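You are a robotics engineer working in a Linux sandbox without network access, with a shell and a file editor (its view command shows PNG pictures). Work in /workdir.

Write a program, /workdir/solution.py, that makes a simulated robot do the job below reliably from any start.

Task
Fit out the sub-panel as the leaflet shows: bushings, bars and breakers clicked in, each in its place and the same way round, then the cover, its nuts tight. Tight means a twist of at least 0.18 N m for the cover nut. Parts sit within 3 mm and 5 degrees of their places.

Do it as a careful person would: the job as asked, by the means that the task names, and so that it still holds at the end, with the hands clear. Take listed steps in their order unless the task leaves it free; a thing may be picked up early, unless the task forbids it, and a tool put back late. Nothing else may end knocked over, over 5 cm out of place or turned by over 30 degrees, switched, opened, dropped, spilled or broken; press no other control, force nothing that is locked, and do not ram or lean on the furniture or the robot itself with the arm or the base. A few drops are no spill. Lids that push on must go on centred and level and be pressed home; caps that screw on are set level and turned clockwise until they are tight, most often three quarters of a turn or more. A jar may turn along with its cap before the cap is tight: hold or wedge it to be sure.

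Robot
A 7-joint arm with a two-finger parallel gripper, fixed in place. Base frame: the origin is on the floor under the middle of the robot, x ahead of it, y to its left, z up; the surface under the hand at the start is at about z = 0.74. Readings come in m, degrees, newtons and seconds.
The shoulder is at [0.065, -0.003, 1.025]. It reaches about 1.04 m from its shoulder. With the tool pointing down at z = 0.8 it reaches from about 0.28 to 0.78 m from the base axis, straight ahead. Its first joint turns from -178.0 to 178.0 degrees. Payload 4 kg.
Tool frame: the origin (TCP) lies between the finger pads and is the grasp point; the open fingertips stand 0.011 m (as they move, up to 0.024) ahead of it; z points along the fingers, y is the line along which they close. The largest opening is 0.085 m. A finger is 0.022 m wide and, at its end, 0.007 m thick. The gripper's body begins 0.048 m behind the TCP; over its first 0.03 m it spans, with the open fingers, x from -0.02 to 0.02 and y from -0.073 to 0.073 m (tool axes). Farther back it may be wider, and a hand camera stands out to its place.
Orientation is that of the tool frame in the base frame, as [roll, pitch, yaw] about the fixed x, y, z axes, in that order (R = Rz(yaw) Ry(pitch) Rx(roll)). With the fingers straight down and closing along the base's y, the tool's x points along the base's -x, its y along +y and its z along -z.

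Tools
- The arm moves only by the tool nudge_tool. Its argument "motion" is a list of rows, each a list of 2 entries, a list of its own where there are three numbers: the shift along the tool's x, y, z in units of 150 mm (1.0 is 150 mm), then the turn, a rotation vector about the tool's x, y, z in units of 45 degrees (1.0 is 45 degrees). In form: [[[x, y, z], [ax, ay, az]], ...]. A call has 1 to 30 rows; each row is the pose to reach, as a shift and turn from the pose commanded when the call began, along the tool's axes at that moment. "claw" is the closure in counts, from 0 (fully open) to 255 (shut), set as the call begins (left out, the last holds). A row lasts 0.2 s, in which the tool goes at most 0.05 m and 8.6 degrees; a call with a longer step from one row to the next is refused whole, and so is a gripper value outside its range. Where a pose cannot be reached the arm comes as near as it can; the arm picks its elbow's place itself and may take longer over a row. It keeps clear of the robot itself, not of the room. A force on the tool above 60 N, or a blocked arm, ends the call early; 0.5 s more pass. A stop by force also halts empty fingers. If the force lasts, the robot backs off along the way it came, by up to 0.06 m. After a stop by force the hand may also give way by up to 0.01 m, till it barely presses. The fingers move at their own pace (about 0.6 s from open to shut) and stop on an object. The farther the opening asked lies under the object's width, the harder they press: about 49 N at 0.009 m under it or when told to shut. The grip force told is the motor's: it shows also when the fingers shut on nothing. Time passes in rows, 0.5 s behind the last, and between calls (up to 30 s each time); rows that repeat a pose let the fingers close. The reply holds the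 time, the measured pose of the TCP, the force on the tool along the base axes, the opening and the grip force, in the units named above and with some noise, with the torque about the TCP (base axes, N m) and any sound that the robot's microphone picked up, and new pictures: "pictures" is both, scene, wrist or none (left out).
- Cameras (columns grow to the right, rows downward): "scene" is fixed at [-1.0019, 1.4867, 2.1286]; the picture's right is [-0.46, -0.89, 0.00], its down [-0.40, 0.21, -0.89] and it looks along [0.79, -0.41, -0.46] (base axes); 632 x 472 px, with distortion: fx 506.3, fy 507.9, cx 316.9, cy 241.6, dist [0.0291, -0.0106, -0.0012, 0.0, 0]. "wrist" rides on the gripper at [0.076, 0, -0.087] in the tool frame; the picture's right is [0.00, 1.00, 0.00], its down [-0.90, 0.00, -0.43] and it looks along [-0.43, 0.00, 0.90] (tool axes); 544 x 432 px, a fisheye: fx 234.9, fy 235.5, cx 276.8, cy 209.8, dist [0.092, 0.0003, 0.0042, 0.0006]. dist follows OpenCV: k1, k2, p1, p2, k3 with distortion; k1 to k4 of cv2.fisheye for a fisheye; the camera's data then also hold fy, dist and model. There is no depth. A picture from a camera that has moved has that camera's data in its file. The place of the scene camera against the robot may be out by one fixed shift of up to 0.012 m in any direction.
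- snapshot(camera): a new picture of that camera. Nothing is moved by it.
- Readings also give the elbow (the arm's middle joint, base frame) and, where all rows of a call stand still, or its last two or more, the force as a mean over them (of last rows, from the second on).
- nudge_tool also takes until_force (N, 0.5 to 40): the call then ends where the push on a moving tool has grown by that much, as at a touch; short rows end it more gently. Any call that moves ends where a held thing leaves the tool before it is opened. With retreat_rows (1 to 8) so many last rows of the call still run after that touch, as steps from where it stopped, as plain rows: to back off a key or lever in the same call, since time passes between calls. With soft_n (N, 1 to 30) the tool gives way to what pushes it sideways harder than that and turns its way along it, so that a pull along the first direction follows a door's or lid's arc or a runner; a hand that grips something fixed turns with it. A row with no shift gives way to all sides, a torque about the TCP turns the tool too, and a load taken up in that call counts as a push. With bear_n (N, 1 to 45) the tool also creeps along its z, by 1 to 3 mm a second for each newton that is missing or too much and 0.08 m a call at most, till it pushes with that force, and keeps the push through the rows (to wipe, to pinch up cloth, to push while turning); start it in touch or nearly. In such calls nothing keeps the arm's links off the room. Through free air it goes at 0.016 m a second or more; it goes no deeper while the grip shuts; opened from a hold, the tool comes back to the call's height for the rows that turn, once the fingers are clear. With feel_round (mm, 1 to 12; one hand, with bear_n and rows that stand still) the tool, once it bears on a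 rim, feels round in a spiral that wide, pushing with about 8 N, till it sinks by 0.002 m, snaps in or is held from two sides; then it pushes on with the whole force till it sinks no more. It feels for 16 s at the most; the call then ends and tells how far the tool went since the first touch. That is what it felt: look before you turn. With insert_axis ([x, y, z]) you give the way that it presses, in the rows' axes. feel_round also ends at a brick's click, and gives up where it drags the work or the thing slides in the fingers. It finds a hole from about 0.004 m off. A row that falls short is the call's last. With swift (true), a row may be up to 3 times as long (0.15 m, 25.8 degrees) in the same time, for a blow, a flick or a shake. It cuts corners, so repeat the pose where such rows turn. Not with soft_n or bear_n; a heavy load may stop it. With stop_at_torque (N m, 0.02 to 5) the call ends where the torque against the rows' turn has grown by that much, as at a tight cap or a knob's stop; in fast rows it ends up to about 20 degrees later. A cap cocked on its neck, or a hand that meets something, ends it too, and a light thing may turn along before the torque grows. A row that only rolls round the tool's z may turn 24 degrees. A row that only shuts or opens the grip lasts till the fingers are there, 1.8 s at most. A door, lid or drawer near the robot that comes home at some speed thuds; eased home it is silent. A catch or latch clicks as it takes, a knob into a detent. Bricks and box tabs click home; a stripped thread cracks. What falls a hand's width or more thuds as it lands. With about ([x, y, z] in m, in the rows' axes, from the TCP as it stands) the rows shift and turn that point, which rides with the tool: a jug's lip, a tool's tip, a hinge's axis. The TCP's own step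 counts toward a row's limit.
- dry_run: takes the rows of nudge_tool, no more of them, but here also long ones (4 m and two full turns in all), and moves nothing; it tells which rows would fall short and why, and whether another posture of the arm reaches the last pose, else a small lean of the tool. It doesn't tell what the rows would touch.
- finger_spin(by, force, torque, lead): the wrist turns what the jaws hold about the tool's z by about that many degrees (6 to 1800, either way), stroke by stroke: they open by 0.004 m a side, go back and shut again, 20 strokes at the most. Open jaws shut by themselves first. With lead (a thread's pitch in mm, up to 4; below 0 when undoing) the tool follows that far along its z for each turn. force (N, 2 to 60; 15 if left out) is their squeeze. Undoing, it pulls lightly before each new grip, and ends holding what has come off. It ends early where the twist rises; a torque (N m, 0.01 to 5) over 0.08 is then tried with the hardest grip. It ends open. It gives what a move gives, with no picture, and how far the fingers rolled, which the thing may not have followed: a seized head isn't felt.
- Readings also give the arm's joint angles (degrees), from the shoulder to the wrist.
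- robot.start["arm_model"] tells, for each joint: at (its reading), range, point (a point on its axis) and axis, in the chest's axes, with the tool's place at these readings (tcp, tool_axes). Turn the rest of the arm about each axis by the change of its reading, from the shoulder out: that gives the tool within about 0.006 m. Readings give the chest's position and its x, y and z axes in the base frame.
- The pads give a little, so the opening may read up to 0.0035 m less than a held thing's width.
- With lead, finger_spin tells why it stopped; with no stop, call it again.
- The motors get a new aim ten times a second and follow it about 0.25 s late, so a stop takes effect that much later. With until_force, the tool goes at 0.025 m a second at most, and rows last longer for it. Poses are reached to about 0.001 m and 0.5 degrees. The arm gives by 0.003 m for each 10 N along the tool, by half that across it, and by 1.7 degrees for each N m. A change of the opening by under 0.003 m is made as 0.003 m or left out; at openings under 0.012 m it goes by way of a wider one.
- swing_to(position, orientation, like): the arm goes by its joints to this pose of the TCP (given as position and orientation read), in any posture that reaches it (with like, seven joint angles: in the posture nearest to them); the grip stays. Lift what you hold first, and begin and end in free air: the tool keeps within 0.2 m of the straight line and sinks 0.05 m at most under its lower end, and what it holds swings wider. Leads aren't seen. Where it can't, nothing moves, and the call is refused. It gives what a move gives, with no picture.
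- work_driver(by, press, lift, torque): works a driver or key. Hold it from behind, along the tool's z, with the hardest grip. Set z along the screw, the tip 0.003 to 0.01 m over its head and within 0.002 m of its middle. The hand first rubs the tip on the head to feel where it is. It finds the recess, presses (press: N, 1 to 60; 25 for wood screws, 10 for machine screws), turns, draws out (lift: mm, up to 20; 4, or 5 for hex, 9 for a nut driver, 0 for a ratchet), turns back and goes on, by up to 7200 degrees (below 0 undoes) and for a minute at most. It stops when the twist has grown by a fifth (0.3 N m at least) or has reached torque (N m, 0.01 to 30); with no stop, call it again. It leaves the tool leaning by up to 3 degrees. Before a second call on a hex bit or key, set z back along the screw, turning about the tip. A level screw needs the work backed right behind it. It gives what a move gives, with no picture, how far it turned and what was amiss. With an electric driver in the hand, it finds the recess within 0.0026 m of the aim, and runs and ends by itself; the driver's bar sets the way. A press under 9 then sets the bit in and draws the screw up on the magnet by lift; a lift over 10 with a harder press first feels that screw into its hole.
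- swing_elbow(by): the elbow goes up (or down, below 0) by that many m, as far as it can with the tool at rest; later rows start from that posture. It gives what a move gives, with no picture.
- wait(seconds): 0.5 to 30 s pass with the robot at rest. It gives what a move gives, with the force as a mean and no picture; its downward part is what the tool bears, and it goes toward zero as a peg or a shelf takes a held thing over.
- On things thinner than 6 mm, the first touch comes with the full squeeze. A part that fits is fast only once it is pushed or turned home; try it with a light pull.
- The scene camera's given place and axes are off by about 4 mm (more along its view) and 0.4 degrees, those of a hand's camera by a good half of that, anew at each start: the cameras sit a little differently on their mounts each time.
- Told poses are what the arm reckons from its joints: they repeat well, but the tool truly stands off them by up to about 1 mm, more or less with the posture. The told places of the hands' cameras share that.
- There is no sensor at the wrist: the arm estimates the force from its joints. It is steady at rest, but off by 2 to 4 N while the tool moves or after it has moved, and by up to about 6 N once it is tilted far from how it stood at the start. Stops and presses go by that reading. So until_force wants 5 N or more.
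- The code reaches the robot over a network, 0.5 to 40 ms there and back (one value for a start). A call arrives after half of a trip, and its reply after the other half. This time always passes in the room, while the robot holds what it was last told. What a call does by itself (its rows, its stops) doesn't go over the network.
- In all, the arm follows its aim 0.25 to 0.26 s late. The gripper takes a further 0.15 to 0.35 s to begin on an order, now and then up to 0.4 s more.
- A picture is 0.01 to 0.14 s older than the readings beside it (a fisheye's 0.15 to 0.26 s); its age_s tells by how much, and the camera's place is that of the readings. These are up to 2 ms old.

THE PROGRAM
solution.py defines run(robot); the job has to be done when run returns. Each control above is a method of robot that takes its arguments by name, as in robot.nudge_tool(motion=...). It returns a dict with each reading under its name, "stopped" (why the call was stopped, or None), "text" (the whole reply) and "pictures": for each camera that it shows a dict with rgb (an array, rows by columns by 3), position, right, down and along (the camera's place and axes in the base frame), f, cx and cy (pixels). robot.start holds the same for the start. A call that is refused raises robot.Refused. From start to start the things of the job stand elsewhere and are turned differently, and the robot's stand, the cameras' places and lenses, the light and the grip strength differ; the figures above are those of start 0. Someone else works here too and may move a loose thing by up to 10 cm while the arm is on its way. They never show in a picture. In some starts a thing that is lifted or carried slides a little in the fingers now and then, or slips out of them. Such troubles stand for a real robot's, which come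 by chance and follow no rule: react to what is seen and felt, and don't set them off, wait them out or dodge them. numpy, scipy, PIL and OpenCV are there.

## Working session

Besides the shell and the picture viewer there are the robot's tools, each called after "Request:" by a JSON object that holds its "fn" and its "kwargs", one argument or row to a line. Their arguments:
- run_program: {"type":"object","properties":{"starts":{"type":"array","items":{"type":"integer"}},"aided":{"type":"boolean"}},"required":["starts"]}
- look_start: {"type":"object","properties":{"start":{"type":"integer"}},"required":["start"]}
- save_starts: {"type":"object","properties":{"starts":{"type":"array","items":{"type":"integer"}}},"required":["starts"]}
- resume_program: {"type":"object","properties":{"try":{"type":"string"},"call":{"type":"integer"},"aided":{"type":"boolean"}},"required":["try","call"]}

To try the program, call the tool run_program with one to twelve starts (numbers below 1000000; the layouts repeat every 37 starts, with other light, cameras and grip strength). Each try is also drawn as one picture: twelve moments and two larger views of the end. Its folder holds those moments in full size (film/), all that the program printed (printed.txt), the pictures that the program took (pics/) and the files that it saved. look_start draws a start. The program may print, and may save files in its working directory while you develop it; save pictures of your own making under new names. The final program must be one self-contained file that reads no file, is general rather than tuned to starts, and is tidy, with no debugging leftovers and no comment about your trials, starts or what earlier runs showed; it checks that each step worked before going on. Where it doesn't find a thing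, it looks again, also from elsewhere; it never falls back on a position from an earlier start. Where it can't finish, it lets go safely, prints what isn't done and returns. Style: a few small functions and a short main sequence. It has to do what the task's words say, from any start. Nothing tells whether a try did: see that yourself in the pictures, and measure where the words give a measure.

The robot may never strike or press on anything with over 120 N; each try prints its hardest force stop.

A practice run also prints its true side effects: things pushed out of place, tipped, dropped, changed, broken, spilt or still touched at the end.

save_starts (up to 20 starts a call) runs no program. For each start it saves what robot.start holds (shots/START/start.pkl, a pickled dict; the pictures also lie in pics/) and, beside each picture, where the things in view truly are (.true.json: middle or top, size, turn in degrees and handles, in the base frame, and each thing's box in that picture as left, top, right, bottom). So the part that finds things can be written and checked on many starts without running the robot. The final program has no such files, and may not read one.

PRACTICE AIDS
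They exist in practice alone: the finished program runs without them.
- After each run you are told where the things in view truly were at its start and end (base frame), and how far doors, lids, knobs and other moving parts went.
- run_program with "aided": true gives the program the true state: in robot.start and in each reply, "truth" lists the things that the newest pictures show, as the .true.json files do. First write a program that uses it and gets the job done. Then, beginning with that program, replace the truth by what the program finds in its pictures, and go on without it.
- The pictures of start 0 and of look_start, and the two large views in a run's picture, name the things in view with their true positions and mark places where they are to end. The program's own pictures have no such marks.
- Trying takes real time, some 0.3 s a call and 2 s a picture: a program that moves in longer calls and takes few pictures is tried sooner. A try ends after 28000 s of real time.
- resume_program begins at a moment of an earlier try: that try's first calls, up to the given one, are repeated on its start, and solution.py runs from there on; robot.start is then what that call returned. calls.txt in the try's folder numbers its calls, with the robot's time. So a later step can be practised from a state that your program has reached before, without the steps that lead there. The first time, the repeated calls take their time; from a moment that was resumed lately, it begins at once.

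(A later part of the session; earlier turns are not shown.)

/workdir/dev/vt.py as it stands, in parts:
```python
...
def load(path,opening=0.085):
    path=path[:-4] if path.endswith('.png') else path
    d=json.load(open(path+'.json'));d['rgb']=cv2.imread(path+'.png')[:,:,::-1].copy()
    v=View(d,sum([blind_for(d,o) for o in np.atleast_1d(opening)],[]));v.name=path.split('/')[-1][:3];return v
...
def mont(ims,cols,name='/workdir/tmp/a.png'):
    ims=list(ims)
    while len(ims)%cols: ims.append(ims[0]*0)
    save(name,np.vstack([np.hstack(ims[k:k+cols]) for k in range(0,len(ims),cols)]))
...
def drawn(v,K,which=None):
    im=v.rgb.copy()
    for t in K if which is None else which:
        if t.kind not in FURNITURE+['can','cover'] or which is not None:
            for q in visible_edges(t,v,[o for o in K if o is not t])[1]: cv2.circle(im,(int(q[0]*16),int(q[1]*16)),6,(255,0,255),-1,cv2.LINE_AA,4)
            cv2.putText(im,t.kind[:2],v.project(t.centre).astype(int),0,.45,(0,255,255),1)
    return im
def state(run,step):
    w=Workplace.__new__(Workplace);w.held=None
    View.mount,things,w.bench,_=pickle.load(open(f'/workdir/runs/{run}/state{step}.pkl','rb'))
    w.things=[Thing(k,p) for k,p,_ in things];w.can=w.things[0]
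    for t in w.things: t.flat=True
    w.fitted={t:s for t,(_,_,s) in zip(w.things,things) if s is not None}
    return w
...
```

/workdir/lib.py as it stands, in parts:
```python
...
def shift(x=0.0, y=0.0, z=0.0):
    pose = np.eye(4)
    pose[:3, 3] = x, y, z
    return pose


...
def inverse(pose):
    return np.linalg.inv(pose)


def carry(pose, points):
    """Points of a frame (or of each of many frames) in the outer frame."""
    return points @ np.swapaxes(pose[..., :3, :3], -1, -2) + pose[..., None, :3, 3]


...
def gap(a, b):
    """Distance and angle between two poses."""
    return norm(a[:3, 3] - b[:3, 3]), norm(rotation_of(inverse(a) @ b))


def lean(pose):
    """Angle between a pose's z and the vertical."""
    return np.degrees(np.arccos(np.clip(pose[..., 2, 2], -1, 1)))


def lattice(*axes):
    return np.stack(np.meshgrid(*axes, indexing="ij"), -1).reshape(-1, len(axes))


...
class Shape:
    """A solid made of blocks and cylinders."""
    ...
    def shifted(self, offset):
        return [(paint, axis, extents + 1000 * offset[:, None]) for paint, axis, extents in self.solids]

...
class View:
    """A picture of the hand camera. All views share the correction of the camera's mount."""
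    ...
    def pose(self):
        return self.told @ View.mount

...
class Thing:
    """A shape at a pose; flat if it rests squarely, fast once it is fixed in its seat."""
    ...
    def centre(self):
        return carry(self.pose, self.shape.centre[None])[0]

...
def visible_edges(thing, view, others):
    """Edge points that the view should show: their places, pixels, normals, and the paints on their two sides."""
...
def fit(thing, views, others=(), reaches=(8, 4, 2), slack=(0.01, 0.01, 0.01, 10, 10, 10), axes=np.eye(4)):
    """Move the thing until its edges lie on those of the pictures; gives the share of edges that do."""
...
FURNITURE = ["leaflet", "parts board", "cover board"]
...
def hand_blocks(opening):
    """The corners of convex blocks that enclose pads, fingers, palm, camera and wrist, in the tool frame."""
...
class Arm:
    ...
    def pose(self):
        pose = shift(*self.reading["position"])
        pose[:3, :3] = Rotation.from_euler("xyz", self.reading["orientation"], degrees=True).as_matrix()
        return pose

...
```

```bash
cd /workdir; cat > dev/c9.py <<'E'
from vt import *
ims=[]
for run,c in (('024_start55',675),('024_start55',643)):
    tag,pic,View.mount,tool,opening,kind,grasp,flat,O=pickle.load(open(f'/workdir/runs/{run}/hold{c:04}.pkl','rb'));K=[Thing(k,p) for k,p in O];can=K[0];held=Thing(kind,tool@inverse(grasp))
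    hand=[carry(tool,b) for b in hand_blocks(opening)[:-2]];load=[carry(held.pose,1.0*lattice(*zip(a,b))) for a,b in zip(held.shape.low,held.shape.high)]
    v=View(pic,hand+load);fitted=[t for t in K[1:] if t.kind not in FURNITURE and (abs(carry(inverse(can.pose),t.centre[None])[0,:2])<(.125,.11)).all()]
    S=Shape(*can.shape.solids,*[s for t in fitted for s in t.shape.shifted((inverse(can.pose)@t.pose)[:3,3])]);O=[t for t in K[1:] if t not in fitted]
    p=Thing('can',can.pose,S);im=v.rgb.copy()
    for q in visible_edges(p,v,O)[1]: cv2.circle(im,(int(q[0]*16),int(q[1]*16)),8,(255,0,255),-1,cv2.LINE_AA,4)
    ims+=[v.rgb,im]
mont(ims,2)
E
OMP_NUM_THREADS=1 python3 dev/c9.py
```

```text
(no output)
```

View /workdir/tmp/a.png

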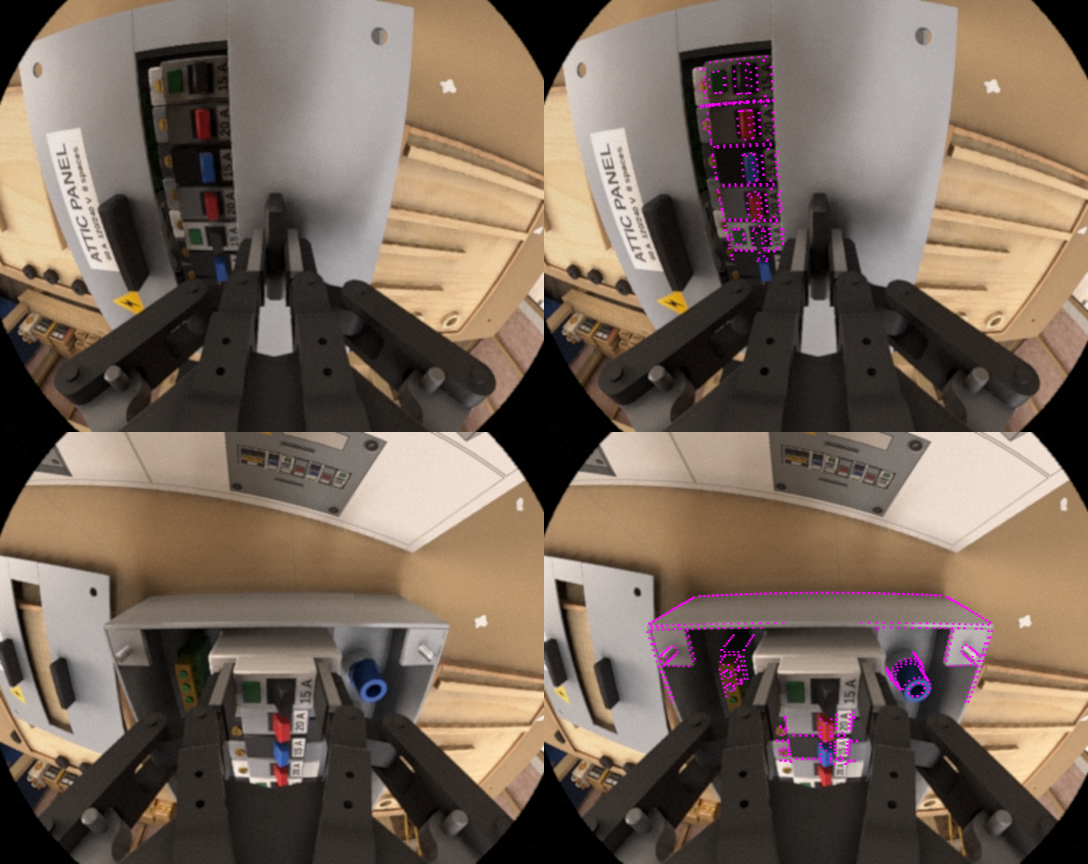

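```bash
cd /workdir; cat > dev/c10.py <<'E'
from vt import *
R=[]
for f in sorted(glob.glob('/workdir/runs/02[34]_start*/hold*.pkl')):
    tag,pic,View.mount,tool,opening,kind,grasp,flat,O=pickle.load(open(f,'rb'))
    if kind!='cover': continue
    K=[Thing(k,p) for k,p in O];can=K[0];held=Thing(kind,tool@inverse(grasp))
    c=carry(inverse(can.pose),held.centre[None])[0]
    if (abs(c[:2])>(.05,.05)).any(): continue
    hand=[carry(tool,b) for b in hand_blocks(opening)[:-2]];load=[carry(held.pose,1.0*lattice(*zip(a,b))) for a,b in zip(held.shape.low,held.shape.high)]
    v=View(pic,hand+load);fitted=[t for t in K[1:] if t.kind not in FURNITURE and (abs(carry(inverse(can.pose),t.centre[None])[0,:2])<(.125,.11)).all()]
    S=Shape(*can.shape.solids,*[s for t in fitted for s in t.shape.shifted((inverse(can.pose)@t.pose)[:3,3])]);O=[t for t in K[1:] if t not in fitted]
    def sh(p):
        t=Thing('can',p,S);s=fit(t,[v],O,slack=(0.002, 0.002, 0.001, 0.15, 0.15, 0.7));return s,gap(t.pose,p)[0]*1000
    b=v.balance;row=[]
    for g in (1,1.6,2.5):
        v.balance=b*g
        bad=[sh(can.pose@shift(x,y)) for x,y in ((.012,0),(0,.012),(-.025,0),(0,-.03),(.05,.02))]
        row+=[*sh(can.pose),max([s for s,d in bad if d<5]+[0])]
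    print(f[14:25],f[-8:-4],len(visible_edges(Thing('can',can.pose,S),v,O)[0]),np.round(row,2))
E
OMP_NUM_THREADS=1 python3 dev/c10.py
```

```text
023_start37 0667 326 [0.41 0.61 0.3  0.48 0.57 0.33 0.43 0.6  0.27]
023_start37 0669 271 [0.43 1.02 0.28 0.46 1.06 0.31 0.38 1.06 0.28]
023_start38 0703 412 [0.47 1.09 0.33 0.51 1.15 0.33 0.41 1.27 0.28]
023_start38 0705 328 [0.49 0.48 0.35 0.51 1.21 0.33 0.37 0.48 0.25]
023_start39 0617 372 [0.41 1.13 0.22 0.47 1.37 0.26 0.4  1.61 0.23]
023_start39 0619 296 [0.38 0.19 0.21 0.44 0.62 0.25 0.37 1.18 0.22]
023_start40 0535 295 [0.31 0.63 0.19 0.43 0.57 0.24 0.45 0.62 0.26]
023_start40 0537 259 [0.35 0.61 0.2  0.42 0.59 0.23 0.38 0.63 0.21]
023_start41 0603 320 [0.41 0.44 0.21 0.5  0.68 0.28 0.45 1.22 0.25]
023_start41 0605 256 [0.45 0.7  0.29 0.52 0.69 0.33 0.45 0.5  0.29]
023_start42 0568 320 [0.4  0.79 0.25 0.4  0.72 0.24 0.3  0.62 0.17]
023_start42 0570 198 [0.38 0.3  0.21 0.42 0.35 0.2  0.34 0.38 0.17]
023_start43 0712 436 [0.44 1.33 0.28 0.49 1.82 0.3  0.39 2.05 0.27]
023_start43 0714 332 [0.44 0.71 0.25 0.49 0.83 0.28 0.4  0.99 0.23]
023_start46 0613 454 [0.27 0.13 0.21 0.38 0.23 0.27 0.44 0.38 0.3 ]
023_start46 0615 372 [0.34 0.33 0.28 0.45 0.25 0.31 0.46 0.4  0.31]
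023_start47 0552 336 [0.33 0.61 0.19 0.41 0.49 0.24 0.4  0.35 0.24]
023_start47 0554 278 [0.38 0.95 0.25 0.48 0.85 0.31 0.44 0.75 0.31]
023_start48 0551 314 [0.33 2.44 0.22 0.4  2.14 0.26 0.36 1.69 0.24]
023_start48 0553 201 [0.4  1.88 0.24 0.42 1.83 0.22 0.34 1.61 0.17]
024_start49 0772 336 [0.45 0.57 0.24 0.51 0.54 0.29 0.43 0.41 0.24]
024_start49 0774 295 [0.44 0.34 0.28 0.47 0.48 0.31 0.39 0.47 0.27]
024_start50 0610 393 [0.42 0.39 0.27 0.48 0.39 0.3  0.43 0.36 0.28]
024_start50 0612 309 [0.48 0.8  0.36 0.5  0.72 0.34 0.42 0.78 0.26]
024_start52 0489 421 [0.38 0.7  0.28 0.4  1.19 0.26 0.33 1.52 0.25]
024_start52 0491 358 [0.39 0.95 0.28 0.4  0.84 0.27 0.33 0.65 0.22]
024_start53 0645 338 [0.38 0.22 0.21 0.46 0.25 0.26 0.38 0.16 0.24]
024_start53 0647 266 [0.38 0.41 0.24 0.42 0.47 0.28 0.35 0.61 0.25]
024_start55 0675 420 [0.14 0.77 0.13 0.22 0.72 0.16 0.25 1.   0.18]
024_start55 0704 465 [0.15 0.4  0.13 0.23 0.35 0.18 0.27 0.79 0.2 ]
024_start55 0734 416 [0.15 0.33 0.14 0.25 0.67 0.19 0.28 0.52 0.2 ]
024_start55 0763 426 [0.15 0.7  0.13 0.23 0.64 0.17 0.28 0.83 0.19]
024_start55 0793 415 [0.16 0.15 0.15 0.26 0.28 0.19 0.29 0.43 0.21]
024_start55 0824 412 [0.15 0.86 0.12 0.23 0.9  0.16 0.27 1.07 0.18]
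024_start55 0854 417 [0.16 0.66 0.14 0.24 0.53 0.2  0.29 0.83 0.22]
024_start56 0693 287 [0.36 0.53 0.23 0.32 0.6  0.19 0.23 0.79 0.13]
024_start56 0695 192 [0.42 0.96 0.22 0.36 0.96 0.18 0.24 0.9  0.12]
024_start57 0577 412 [0.25 0.15 0.18 0.35 0.19 0.25 0.39 0.36 0.26]
024_start57 0579 345 [0.29 1.41 0.25 0.39 1.39 0.29 0.42 1.56 0.27]
024_start58 0707 277 [0.39 0.74 0.24 0.44 0.78 0.26 0.37 0.85 0.22]
024_start58 0709 191 [0.42 0.58 0.23 0.41 0.56 0.2  0.31 0.59 0.16]
024_start59 0615 352 [0.32 0.8  0.18 0.4  0.8  0.22 0.37 0.81 0.19]
024_start59 0617 275 [0.34 0.67 0.22 0.42 0.68 0.27 0.41 0.48 0.25]
024_start60 0667 274 [0.53 1.54 0.31 0.5  1.12 0.29 0.38 1.14 0.24]
024_start60 0669 217 [0.39 0.33 0.19 0.31 0.62 0.17 0.23 0.62 0.15]
```

```bash
cd /workdir; sed -n '/STEP 2/,$p' runs/024_start54/log.txt | cut -c1-150 | head -120
```

```text
STEP 2 call 185 t 493.9
  found bushing [781.46, -141.97, 753.4] lean 97.0 True share 0.46 gain 1.46
  inspected [-0.5  0.3  0.3] [-1.5 -0.4 -0.1]
 move bushing call 189 t 502.6 cost 18.95 False w 23.4 tilt 7.0 7.0 9.5 [526.22, -277.11, 774.92]
  hover 0.2 [0.9 0.5 0. ] [ 0.  -0.   0.2]
  grip 24.0 23.4 [0.1 0.2 0.8] [ 0.2 -0.3  0.2]
  hold 0.12 0.12 [-0.   0.3  0.7] [0. 2. 0.]
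TROUBLE call 201: the bushing has shifted in the fingers 
  fallen bushing [720.77, -136.51, 752.89] True [0.54, 0.32, 1.5, 1.0]
  found bushing [720.79, -136.59, 753.07] lean 97.0 True share 0.53 gain 1.5
  inspected [-4.2 -0.4  0.4] [-1.   2.1 -2.5]
 move bushing call 219 t 569.4 cost 17.06 False w 23.4 tilt 7.0 7.0 9.5 [536.64, -277.28, 775.84]
  hover 0.41 [-0.3  0.8 -0. ] [0.  0.  0.1]
  grip 24.0 23.4 [ 0.  -0.5  0.1] [-0.1  0.  -0.1]
  hold 0.15 0.31 [ 0.8 -0.1  0.7] [ 0.  -0.1 -0. ]
    ! 231  stopped in row 7: the force on the tool changed by as much as was aske [-1.1, 0.5, 2.6]
    ! 232  stopped in row 3: the force on the tool changed by as much as was aske [-0.6, -0.2, 1.8]
TROUBLE call 232: the hand met something on its way down 
  fallen bushing [722.7, -134.79, 753.48] True [0.47, 0.29, 1.5, 1.0]
  found bushing [723.17, -134.52, 753.42] lean 97.0 True share 0.46 gain 1.5
  inspected [-0.9  1.2 -0.1] [-10.5  -5.9  -1.2]
 move bushing call 248 t 643.0 cost 17.06 False w 23.4 tilt 7.0 7.0 9.5 [536.64, -277.28, 775.84]
  hover 0.38 [ 0.  -0.5 -0. ] [-0.   0.   0.2]
  grip 24.0 23.4 [-0.4  0.4 -0.1] [ 0.2  0.2 -0.1]
  hold 0.38 0.39 [ 0.2 -0.1  0.3] [-0.   0.4 -0.1]
    ! 259  stopped in row 14: the force on the tool changed by as much as was ask [0.0, -0.3, 0.3]
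    ! 260  stopped in row 3: the force on the tool changed by as much as was aske [-0.3, 0.1, -0.4]
TROUBLE call 260: the hand met something on its way down 
  fallen bushing [723.89, -135.96, 753.46] True [0.49, 0.3, 1.61, 1.0]
  found bushing [724.19, -135.82, 753.28] lean 97.0 True share 0.49 gain 1.6
  inspected [ 0.4  0.2 -0.5] [1.7 1.2 0.1]
 move bushing call 275 t 716.8 cost 17.06 False w 23.4 tilt 7.0 7.0 9.5 [536.52, -277.5, 777.88]
  hover 0.34 [ 0. -0.  0.] [-0.   0.  -0.2]
  grip 24.0 23.4 [-0.2 -0.4 -0.7] [ 0.1 -0.1  0.2]
  hold 0.37 0.39 [-0.2  0.1  0.4] [-0.   0.2 -0. ]
    ! 286  stopped in row 14: the force on the tool changed by as much as was ask [0.1, 0.0, 0.0]
    ! 287  stopped in row 3: the force on the tool changed by as much as was aske [-0.4, 0.2, 0.0]
TROUBLE call 287: the hand met something on its way down 
  fallen bushing [723.79, -134.96, 753.14] True [0.48, 0.3, 1.55, 1.0]
  found bushing [723.93, -134.89, 753.2] lean 97.0 True share 0.49 gain 1.56
  inspected [-0.3  0.4 -0.4] [5.  3.1 0.7]
 move bushing call 302 t 784.6 cost 17.06 False w 23.4 tilt 7.0 7.0 9.5 [536.52, -277.5, 777.88]
  hover 0.42 [-0.  -0.3  0. ] [-0.  0. -0.]
  grip 24.0 23.4 [ 0.4 -0.2  0.3] [-0.3 -0.2 -0.2]
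  hold 0.36 0.39 [-0.6  0.2  0.4] [-0.   0.2 -0. ]
    ! 313  stopped in row 14: the force on the tool changed by as much as was ask [-0.2, -0.5, 1.1]
    ! 314  stopped in row 3: the force on the tool changed by as much as was aske [-0.3, 0.6, 1.2]
TROUBLE call 314: the hand met something on its way down 
  fallen bushing [721.54, -133.97, 752.92] True [0.48, 0.3, 1.5, 1.0]
  found bushing [721.61, -133.88, 753.08] lean 97.0 True share 0.49 gain 1.5
  inspected [-2.4  2.3 -0. ] [12.6  7.4  3.4]
 move bushing call 329 t 856.2 cost 17.06 False w 23.4 tilt 7.0 7.0 9.5 [536.64, -277.28, 775.84]
  hover 0.37 [-0.1 -0.4  0. ] [ 0.   0.  -0.3]
  grip 24.0 23.4 [-0.1 -0.1  0.4] [ 0.1 -0.2 -0. ]
  hold 0.39 0.4 [-0.2  0.1  0.6] [ 0.   0.1 -0.1]
    ! 340  stopped in row 15: the force on the tool changed by as much as was ask [0.0, -0.2, -0.4]
    ! 341  stopped in row 2: the force on the tool changed by as much as was aske [-0.6, -0.7, 1.5]
TROUBLE call 341: the hand met something on its way down 
  fallen bushing [724.26, -135.11, 753.15] True [0.5, 0.31, 1.58, 1.0]
  found bushing [724.35, -135.04, 753.26] lean 97.0 True share 0.5 gain 1.58
  inspected [0.2 0.5 0.1] [-57.4 -33.2  -8.3]
 move bushing call 356 t 930.3 cost 17.06 False w 23.4 tilt 7.0 7.0 9.5 [536.52, -277.5, 777.88]
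  hover 0.34 [-0.2 -0.4 -0. ] [ 0.  -0.   0.3]
  grip 24.0 23.4 [ 0.3 -0.1  0.7] [-0.2 -0.2 -0.1]
  hold 0.37 0.39 [ 0.4  0.3 -0. ] [ 0.  0. -0.]
    ! 367  stopped in row 15: the force on the tool changed by as much as was ask [0.8, -0.8, 0.5]
    ! 368  stopped in row 3: the force on the tool changed by as much as was aske [0.1, -0.8, -0.1]
TROUBLE call 368: the hand met something on its way down 
  fallen bushing [722.82, -136.46, 753.74] True [0.48, 0.29, 1.54, 1.0]
  found bushing [722.98, -136.37, 753.65] lean 97.0 True share 0.48 gain 1.53
  inspected [0.  0.5 0.2] [-59.2 -34.4  -8.2]
 move bushing call 383 t 1001.5 cost 17.06 False w 23.4 tilt 7.0 7.0 9.5 [536.64, -277.28, 775.84]
  hover 0.36 [ 0.1 -0.3 -0. ] [ 0.  -0.  -0.3]
  grip 24.0 23.4 [0.1 0.3 0.2] [-0.1 -0.  -0.2]
  hold 0.22 0.39 [-0.2  0.3  2.2] [-0.   0.2 -0. ]
    ! 394  stopped in row 13: the force on the tool changed by as much as was ask [-0.5, -1.6, 1.7]
    ! 395  stopped in row 3: the force on the tool changed by as much as was aske [0.6, -1.4, 1.6]
TROUBLE call 395: the hand met something on its way down 
```

```bash
cd /workdir; cat src/f_plan.py; sed -n '/def sink/,/def align/p' src/e_arm.py
```

```text
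# ---------------------------------------------------------------- room for the hand

def disc(radius):
    return cv2.getStructuringElement(cv2.MORPH_ELLIPSE, (2 * radius + 1,) * 2)


@functools.cache
def hand_points(width, play, spacing=(0.0075, 0.02, 0.032)):
    """Points on the hand as it stands open around that width, and the margin that each one needs."""
    opening, points, margins = min(width + play, OPEN), [], []
    for index, (block, widest) in enumerate(zip(hand_blocks(opening), hand_blocks(OPEN))):
        margin = 0 if index < 4 else 1 if index < 10 else 2
        sizes = norm(widest[[4, 2, 1]] - widest[0])
        shares = lattice(*[spread(0, 1, spacing[margin] / size) for size in sizes])
        shares = shares[(shares % 1 == 0).any(1), None]
        points.append(np.where(lattice(*[(False, True)] * 3), shares, 1 - shares).prod(-1) @ block)
        margins += [margin] * len(shares)
    return np.concatenate(points) + (tip_depth(width) - tip_depth(opening)) * Z, np.array(margins)


def footprints(things):
    """Points over the bench: where things stand, and the strip beside and behind the parts board where parts are laid."""
    spans = {"parts board": lattice((-0.135, 0.26), (-0.15, 0.32), [0]), "cover board": SHAPES["cover board"].corners}
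    return np.vstack([carry(thing.pose, spans.get(thing.kind, thing.shape.centre[None])) for thing in things])


class Terrain:
    """A height map of the things on the bench, also grown by ever wider margins."""
    CELL, CORNER, SIZE = 0.002, np.array([-0.5, -0.9], np.float32), (900, 1100)
    MARGINS = ((1, 0.001), (2, 0.002), (4, 0.004), (7, 0.01), (11, 0.018))

    def __init__(self, things, bench=None, misses=()):
        self.heights, self.bench, self.misses = np.full(self.SIZE, BENCH_Z, np.float32), bench, misses
        self.reserved = SHOULDER
        for thing in things:
            points = from_above(thing, 0.7 * self.CELL)[0]
            np.maximum.at(self.heights.ravel(), self.cells(points), points[:, 2])
        self.grown = np.array([cv2.dilate(self.heights, disc(cells)) + up for cells, up in self.MARGINS])

    def cells(self, points):
        return np.ravel_multi_index([((points[..., k] - self.CORNER[k]) / self.CELL).astype(int) for k in (0, 1)], self.SIZE, "clip")

    def above(self, points):
        """How far points are above the map."""
        return points[..., 2] - self.heights.take(self.cells(points))

    def distrust(self, tools):
        """A cost for grasps like one that has just failed, and inf for those like two."""
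        alike = [(norm((tools - miss)[:, :3, 3]) < 0.03) & (abs(tools[:, :3, 1] @ miss[:3, 1]) > 0.9) for miss in self.misses]
        return np.take([0, 4, np.inf], sum(alike), mode="clip")

    def room(self, tools, points, margins):
        """For each tool pose: by how many margins its points stay clear beyond those that they need, from -1 to 2."""
        if len(tools) > 1 and len(tools) * len(points) > 200000:
            return np.concatenate([self.room(half, points, margins) for half in np.array_split(tools, 2)])
        points = carry(tools.astype(np.float32), points.astype(np.float32))
        cells = self.cells(points) + margins * self.heights.size
        return sum((points[..., 2] > self.grown[more:].take(cells)).all(-1) for more in range(3)) - 1

    def depth_in(self, points):
        """For each cell: how far inside the outline of these points it lies."""
        outline = cv2.convexHull(((points[:, :2] - self.CORNER) / self.CELL).astype(np.int32)[:, ::-1])
        return cv2.distanceTransform(cv2.fillConvexPoly(np.zeros(self.SIZE, np.uint8), outline, 1), cv2.DIST_L2, 5) * self.CELL

    def brink(self):
        """For each cell: from 1 at the bench's near edge to 0 where a part that drops will hardly roll off."""
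        return np.maximum(1 - self.depth_in(np.vstack([self.bench, 2 * self.bench])) / 0.2, 0)

    def free_spots(self, radius, near, count=8):
        """Level places well inside the bench's edge, with room for a thing of that radius and, if possible, the hand."""
        level = (cv2.morphologyEx(self.heights, cv2.MORPH_GRADIENT, disc(1)) < 1e-4) & (self.heights < BENCH_Z + 0.008)
        inside, room = self.depth_in(self.bench), cv2.distanceTransform(np.uint8(level), cv2.DIST_L2, 5) * self.CELL
        places = lattice(*map(np.arange, self.SIZE)).reshape(*self.SIZE, 2) * self.CELL + self.CORNER
        off_middle = abs(norm(places - SHOULDER[:2]) - 0.54)
        score = 1 + np.minimum(room, 0.085) + 0.4 * np.minimum(inside, 0.05) - 0.06 * self.brink - 0.1 * off_middle
        score -= 0.03 * norm(places - near[:2])
        score *= (room > radius + 0.004) & (inside > radius) & (off_middle < 0.18) & (norm(places - self.reserved[:2]) > 0.13)
        spots = []
        while len(spots) < count and score.any():
            cell = np.unravel_index(score.argmax(), score.shape)
            spots.append(shift(*places[cell], self.heights[cell]))
            score[norm(places - places[cell]) < 0.09] = 0
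        return spots


def lean_into_reach(tools):
    """The tool poses, leaned about their origins so that the wrist has room to rise a little, and by how much."""
    toward = SHOULDER - 0.03 * Z - tools[:, :3, 3]
    span, back = norm(toward), -tools[:, :3, 2]
    allowed = np.arccos(np.clip((span ** 2 + HAND ** 2 - (FULL_REACH - 0.004) ** 2) / (2 * span * HAND), -1, 1))
    angles = np.maximum(np.arccos(np.clip((unit(toward) * back).sum(1), -1, 1)) - allowed, 0)
    leaned = tools.copy()
    leaned[:, :3, :3] = Rotation.from_rotvec(unit(np.cross(back, toward)) * angles[:, None]).as_matrix() @ tools[:, :3, :3]
    return leaned, np.degrees(angles)


def way_out(tools):
    """The steepest direction in which the pads can slide off what is between them."""
    return unit(Z - tools[..., 2, 1, None] * tools[..., :3, 1])


def drawn_back(tools, distance):
    drawn = tools.copy()
    drawn[..., :3, 3] += distance * way_out(tools)
    return drawn


# ---------------------------------------------------------------- grasps

PLAY, TIGHT_PLAY = 0.0095, 0.0045
# Where each sort of thing can be taken: a block in millimetres, the axis along which the fingers close, and a cost.
HOLDS = {
    "breaker": [((12.1, 21, (53.5, 70)), 1, 0), ((12.1, 37.5, (10, 53.5)), 1, 1),
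                ((12.1, 21, (10, 70)), 0, 0.3), ((9.6, 21, (0, 70)), 2, 1.5),
                ((12.1, (-37.5, -25), (10, 53.5)), 2, 1.5), ((12.1, (25, 37.5), (10, 55)), 2, 2)],
    "bar": [((37.5, 6, (0, 19.6)), 1, 0), ((37.5, 6, (0, 19.6)), 0, 0.5), ((33, 6, (0, 21.2)), 2, 1)],
    "bushing": [((4, 11.7, (13, 34.3)), 1, 0), ((7, 7, (1, 34.3)), 2, 2), ((4, 14.3, (9, 13)), 1, 2)],
    "nut": [((4, 13, (5, 15)), 1, 0)],
    "cover": [((20, around(y, 4.8), (2, 22)), 1, 0) for y in (-45, 45)],
}


class Grasps:
    """The ways to hold a kind of thing: tool poses in its frame, widths, how poor each hold is and if it is central."""

    def __init__(self, kind):
        self.kind, found = kind, []
        for extents, axis, cost in HOLDS[kind.split()[-1]]:
            block = np.array(box("pale", *extents)[2]) / 1000
            if kind == "double breaker":
                block[0] += (-0.0125, 0.0125)
            found += self.on_block(block.mean(1), np.ptp(block, axis=1) / 2, axis, cost)
        self.tools, self.widths, self.flaws, self.central = map(np.array, zip(*found))

    def on_block(self, middle, half, axis, cost):
        shape, width = SHAPES[self.kind], round(2 * half[axis], 4)
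        tip, hand, skin = tip_depth(width), hand_points(width, 0.002)[0], shape.creases()[:, 0]
        hand = hand[norm(hand) < 2 * shape.radius + 0.03]
        pad = lattice(np.arange(-0.0105, 0.011, 0.001), [0], tip - np.arange(0.0005, 0.035, 0.001))
        facing = np.eye(4)
        facing[:3, :3] = np.roll(np.eye(3), axis - 1, 0)
        for pitch in range(0, 360, 15):
            straight = shift(*middle) @ facing @ turn(Y, pitch)
            across, _, along = half @ abs(straight[:3, :3])
            depths = np.geomspace(0.004, min(0.028, 2 * along + 0.002), 7 if pitch % 45 else 13)
            for aside, depth in lattice(max(across, 0.012) * np.array([0, -0.22, 0.22, -0.5, 0.5, -0.85, 0.85]), depths):
                tool = straight @ shift(aside, 0, depth - along - tip)
                touch = carry(tool, pad)
                touch = touch[(abs(touch - middle) <= half).all(1)]
                contact = len(touch) * 1e-6 / min(2.8 * np.delete(half, axis).prod(), 2.5e-4)
                if contact > 0.3 and np.ptp(touch[:, 0]) >= 0.006 * (self.kind in ROUND):
                    lever = norm(np.delete(touch.mean(0) - shape.centre, axis))
                    flaw = cost + 5 * max(1 - contact, 0) ** 2 + (lever / 0.04) ** 2 + abs(aside) / 0.03
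                    central = axis < 2 and cost < 2 and abs(touch.mean(0)[1 - axis]) < 0.003
                    for held in (tool, tool @ turn(Z, 180)):
                        x, y, z = carry(inverse(held), skin).T
                        in_the_way = (abs(x) < 0.0115) & (abs(y) > width / 2 + 0.0008) & (abs(y) < width / 2 + 0.012) & (z < tip + 0.0005)
                        if not in_the_way.any() and shape.distance(carry(held, hand)).min() > 0.0008:
                            misses = held @ np.array([shift(x, 0, 0.0015) for x in (-0.002, 0.002)])
                            yield held, width, flaw + (shape.distance(carry(misses, hand)).min() < 0), central

    def variants(self, pose):
        """The poses that look the same as this one."""
        if self.kind in ROUND:
            pose = pose @ turn(Z, np.degrees(np.arctan2(pose[2, 1], pose[2, 0])))
        step = 20 if self.kind in ROUND else 180 if "bar" in self.kind else 360
        return np.array([pose @ turn(Z, yaw) for yaw in range(0, 360, step)])

    def costs(self, pose, terrain, leeway=1e-6, play=PLAY, slant=0.22, seating=False):
        """What each grasp costs with the thing at that pose (inf where it cannot be made), and the tool's pose."""
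        costs, best = np.full(len(self.tools), np.inf), np.zeros_like(self.tools)
        for variant, width in itertools.product(self.variants(pose), set(self.widths)):
            _, closing, pointing = (variant[2, :3] @ self.tools[:, :3, :3]).T
            at = np.flatnonzero((self.widths == width) & (pointing < -0.55) & (abs(closing) < slant))
            points, margins = hand_points(width, play)
            at = at[terrain.room(variant @ self.tools[at], points[::12], margins[::12]) >= 0]
            if len(at):
                tools, leans = lean_into_reach(variant @ self.tools[at])
                able = reachable(tools) & (leans < leeway)
                at, tools, leans = at[able], tools[able], leans[able]
                backs = (0, 0.015, 0.04) if abs(closing[at]).max(initial=0) > 0.15 else (0,)
                room = np.min([terrain.room(drawn_back(tools, back), points, margins) for back in backs], 0)
                cost = np.array([np.inf, 2.5, 0.7, 0])[room + 1] + 4 * closing[at] ** 2
                cost += ((180 - lean(tools)) / (14 if seating else 40)) ** 2 + (leans / 3) ** 2
                cost += 0 if seating else terrain.distrust(tools)
                better = cost < costs[at]
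                costs[at[better]], best[at[better]] = cost[better], tools[better]
        return costs, best


grasps_for = functools.cache(Grasps)


# ---------------------------------------------------------------- from where a thing lies to where it belongs

REGRASP = 5


def placings(thing, rests, terrain):
    """Poses on free spots for a thing that rests in one of these ways."""
    poses = []
    for rest in rests:
        radius = norm(carry(rest, thing.shape.skin(0.01))[:, :2]).max()
        yaws = [0] if thing.kind in ROUND and abs(rest[2, 2]) > 0.999 else range(0, 360, 30)
        poses += [spot @ turn(Z, yaw) @ rest for spot in terrain.free_spots(radius, thing.centre) for yaw in yaws]
    return poses


def stages(thing, terrain):
    """Poses in which a thing can be set down: upright or as it lies now, and in any way if it has tumbled."""
    rests = ways_to_rest(thing.kind, True)
    if lean(thing.pose) < 20:
        rests = rests[:1]
    elif thing.flat and lean(thing.pose) < 120:
        rests = [rests[0], max(rests, key=lambda rest: rest[2, :3] @ thing.pose[2, :3]) if "breaker" in thing.kind else rests[1]]
    return placings(thing, rests, terrain)


class Move:
    """The first move of the cheapest way to a goal or, with no goal, to any free spot."""

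    def __init__(self, thing, goal, terrain):
        grasps, slant = grasps_for(thing.kind), 0.22 if thing.flat else 0.72
        (wide, starts), (tight, tight_starts) = (grasps.costs(thing.pose, terrain, 14, play, slant) for play in (PLAY, TIGHT_PLAY))
        here = np.where(np.isfinite(wide), wide, tight + 3)
        direct, ends = grasps.costs(thing.pose if goal is None else goal, terrain, seating=True)
        direct = np.where(grasps.central & (goal is not None), direct, np.inf) + grasps.flaws
        straight, staged = direct + (0 if thing.flat or thing.kind == "cover" else 30), np.full(len(here), np.inf)
        if np.isfinite(here).any() and (here + straight).min() >= REGRASP + direct.min() and (stops := stages(thing, terrain)):
            there = np.array([grasps.costs(pose, terrain)[0] + (4 if thing.kind in ROUND else 1) * terrain.brink.take(terrain.cells(pose[:3, 3]))
                              for pose in stops])
            for _ in range(3):
                onward = REGRASP + (there + np.minimum(direct, staged)).min(1, keepdims=True)
                via = there + grasps.flaws + (0 if goal is None else onward)
                staged = via.min(0)
        total = here + np.minimum(straight, staged)
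        best = total.argmin()
        self.cost, self.last = total[best], straight[best] <= staged[best]
        if not self.last:
            ends = grasps.costs(stops[via[:, best].argmin()], terrain)[1]
        self.grasp, self.width, self.put, self.doubt = grasps.tools[best], grasps.widths[best], ends[best], 0.004
        self.take, self.play = (starts[best], PLAY) if np.isfinite(wide[best]) else (tight_starts[best], TIGHT_PLAY)


def random_tools(points, count):
    """Tool poses near some of these points, turned any way about the vertical and leaning more or less."""
    turns = Rotation.from_euler("zyx", np.c_[RANDOM.uniform(0, 7, count), RANDOM.normal(0, 0.45, (count, 2))])
    tools = np.tile(np.eye(4), (count, 1, 1))
    tools[:, :3, :3], tools[:, :3, 3] = turns.as_matrix() @ DOWN[:3, :3], RANDOM.normal(RANDOM.choice(points, count), 0.004)
    return tools


def pinches(tips, skin):
    """These poses of the fingertips, centred on the skin between their pads; the widths; and how poor each hold is."""
    x, y, z = np.moveaxis(carry(inverse(tips).astype(np.float32), skin), -1, 0)
    inner, pad, outer = ((abs(x) < 0.011 + more) & (z < more) for more in (-0.003, 0, 0.0015))
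    (low, high), (lowest, highest) = ((y.min(1, where=held, initial=1), y.max(1, where=held, initial=-1)) for held in (inner, outer))
    touches = [pad & (abs(y - side[:, None]) < 0.001) for side in (low, high)]
    first, second = [np.c_[(x * touch).sum(1), (z * touch).sum(1)] / (touch.sum(1)[:, None] + 1e-9) for touch in touches]
    widths = np.ceil((highest - lowest) / 0.002) * 0.002
    taper, skew = (highest - lowest) - (high - low), norm(first - second) / (abs(widths) + 0.001)
    lever = norm((first + second) / 2 - np.c_[x.mean(1), z.mean(1)])
    sound = (taper < 0.005) & (skew < 0.35) & (widths > 0) & (widths < 0.078) & (z.min(1, where=abs(x) < 0.02, initial=0) > -0.04)
    tips = tips.copy()
    tips[:, :3, 3] += tips[:, :3, 1] * (highest + lowest)[:, None] / 2
    return tips[sound], widths[sound], (taper / 0.001 + 4 * skew + lever / 0.03)[sound]


class Pinch:
    """Any grasp at all that gets a thing out of a tight spot, bred from random ones. The thing may turn in it."""

    def __init__(self, thing, terrain):
        self.cost, self.play = np.inf, TIGHT_PLAY
        skin = carry(thing.pose, thing.shape.skin(max(thing.shape.radius / 20, 0.002))).astype(np.float32)
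        tips = random_tools(skin, 20000)
        for size in np.geomspace(1, 0.15, 14):
            tips, widths, costs = map(np.concatenate, zip(*[pinches(some, skin) for some in np.array_split(tips, 40)]))
            if not len(tips):
                return
            for width in set(widths):
                at = np.flatnonzero(widths == width)
                costs[at] += self.hindrance(tips[at] @ shift(z=-tip_depth(width)), width, terrain)
            best = np.argsort(costs)[:150]
            if costs[best[0]] < min(self.cost, 10):
                self.cost, self.width, self.doubt = costs[best[0]], widths[best[0]], 0.6 * widths[best[0]]
                self.take = tips[best[0]] @ shift(z=-tip_depth(self.width))
                self.grasp = inverse(grasps_for(thing.kind).variants(thing.pose)[0]) @ self.take
            changes = np.array([twist(step) for step in RANDOM.normal(0, size, (1200, 6)) * np.repeat((0.004, 10), 3)])
            tips = np.concatenate([tips[best], RANDOM.choice(tips[best], len(changes)) @ changes])

    @staticmethod
    def hindrance(tools, width, terrain):
        """A small cost for tool poses with little room around them; over 10 for those that cannot be taken."""
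        points, margins = hand_points(width, 0.002, (0.004, 0.006, 0.012))
        costs = 100.0 * ~reachable(tools) + (180 - lean(tools)) / 60 + terrain.distrust(tools)
        for part in np.array_split(np.flatnonzero(costs < 100), len(tools) // 50 + 1):
            way = np.float32([drawn_back(tools[part], back) for back in (0, 0.015, 0.04)])
            clashes = (terrain.above(carry(way, np.float32(points))) < 0.0005).sum((0, 2))
            costs[part] += 10 * (clashes > 0) + 0.05 * clashes
        clear = np.flatnonzero(costs < 10)
        costs[clear] += np.take([2, 0.7, 0.2, 0], terrain.room(tools[clear], points, margins // 2) + 1)
        return costs


def way_to_drag(thing, terrain):
    """A tool pose with the shut fingertips on top of a thing, and the step by which they pull it toward open space."""
    skin, (points, margins) = carry(thing.pose, thing.shape.skin(0.004)), hand_points(0, 0)
    tools = random_tools(from_above(thing, 0.002)[0], 4000)
    tools[:, 2, 3] -= Terrain([thing]).above(carry(tools, points[margins == 0])).min(1)
    tips = tools[:, :3, 3] + tip_depth(0) * tools[:, :3, 2]
    tools = tools[np.argsort(norm(tips - thing.centre) / thing.shape.radius + (180 - lean(tools)) / 60)[:2000]]
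    tools = tools[reachable(tools) & (terrain.room(tools, points, margins // 2) >= 0)][:300]

    def cost(step):
        blocked = np.mean([terrain.above(skin + share * step) < -0.002 for share in spread(0, 1, 0.004 / norm(step))], 1).max()
        takes = blocked < 0.1 and grasps_for(thing.kind).costs(shift(*step) @ thing.pose, terrain, 14, TIGHT_PLAY, 0.72)[0].min() < 9
        return 10 * blocked + 3 * (not takes) + 10 * abs(norm(step) - 0.03) + RANDOM.random()

    for step in sorted((length * heading(side) for length in (0.015, 0.03, 0.06, 0.12) for side in range(0, 360, 15)), key=cost):
        ways = [shift(*share * step) @ tools for share in spread(0, 1, 0.005 / norm(step))]
        free = np.all([terrain.room(way, points, margins // 2) >= 0 for way in ways] + [reachable(ways[-1])], 0)
        if free.any():
            return tools[free.argmax()], step
    raise Trouble(f"the {thing.kind} cannot be reached")
    def sink(self, goal, up=Z):
        """Come down from above the goal, stopping at a touch; gives the way that is left."""
        for _ in range(3):
            height = max((self.aim - goal)[:3, 3] @ up, 0.001)
            way = [within_reach(shift(*(z * up)) @ goal) for z in spread(0, height, max(0.005, height / 25))[-2::-1]]
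            self.send(between(self.aim, way[0]) + way[1:], until_force=9)
            left = (self.pose - goal)[:3, 3] @ up
            if not self.reading["stopped"] or left < 0.002 or left > height - 0.002:
                break
        return left

    def align(self, pose, points):
```

```bash
cd /workdir; cat > dev/c11.py <<'E'
from vt import *
run='024_start54'
w=state(run,2)
for t in w.things: print(t.kind,(t.centre*1000).round(),round(lean(t.pose)))
ims=[]
for c in (201,257):
    f=min((p for p in glob.glob(f'/workdir/runs/{run}/hold*.pkl') if int(p[-8:-4])>=c-3))
    tag,pic,View.mount,tool,opening,kind,grasp,flat,O=pickle.load(open(f,'rb'));K=[Thing(k,p) for k,p in O];held=Thing(kind,tool@inverse(grasp))
    v=View(pic,[]);print(f,tool[:3,3])
    ims+=[drawn(v,K+[held],K+[held])]
mont(ims,2)
E
OMP_NUM_THREADS=1 python3 dev/c11.py; sed -n '228,236p;256,262p' runs/024_start54/calls.txt | cut -c1-200
```

```text
can [610. 121. 781.] 0
leaflet [907. 101. 848.] 60
cover [599. 504. 768.] 6
outlet breaker [ 476. -361.  751.] 90
outlet breaker [ 608. -344.  755.] 82
lighting breaker [ 711. -225.  755.] 96
arc fault breaker [ 623. -209.  785.] 0
double breaker [ 508. -155.  785.] 0
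arc fault breaker [615. -72. 785.] 0
lighting breaker [508. -79. 785.] 0
ground bar [ 478. -226.  751.] 90
neutral bar [802. -92. 745.] 101
parts board [ 521. -177.  748.] 0
cover board [519. 420. 749.] 0
nut [400. 507. 753.] 0
nut [401. 447. 753.] 0
nut [420. 565. 747.] 0
nut [404. 303. 753.] 0
bushing [533. 181. 770.] 0
bushing [ 782. -142.  753.] 97
bushing [533. 121. 770.] 0
/workdir/runs/024_start54/hold0201.pkl [ 0.5264 -0.2767  0.8515]
/workdir/runs/024_start54/hold0258.pkl [ 0.5364 -0.2771  0.852 ]
228 601.7 s nudge_tool
229 605.6 s nudge_tool
230 606.4 s nudge_tool
231 608.4 s nudge_tool
232 609.5 s nudge_tool
233 610.8 s nudge_tool
234 612.5 s nudge_tool
235 614.5 s swing_elbow
236 616.6 s nudge_tool
256 674.6 s nudge_tool
257 676.6 s nudge_tool
258 677.4 s nudge_tool
259 680.8 s nudge_tool
260 681.9 s nudge_tool
261 683.2 s nudge_tool
262 685.0 s nudge_tool
```

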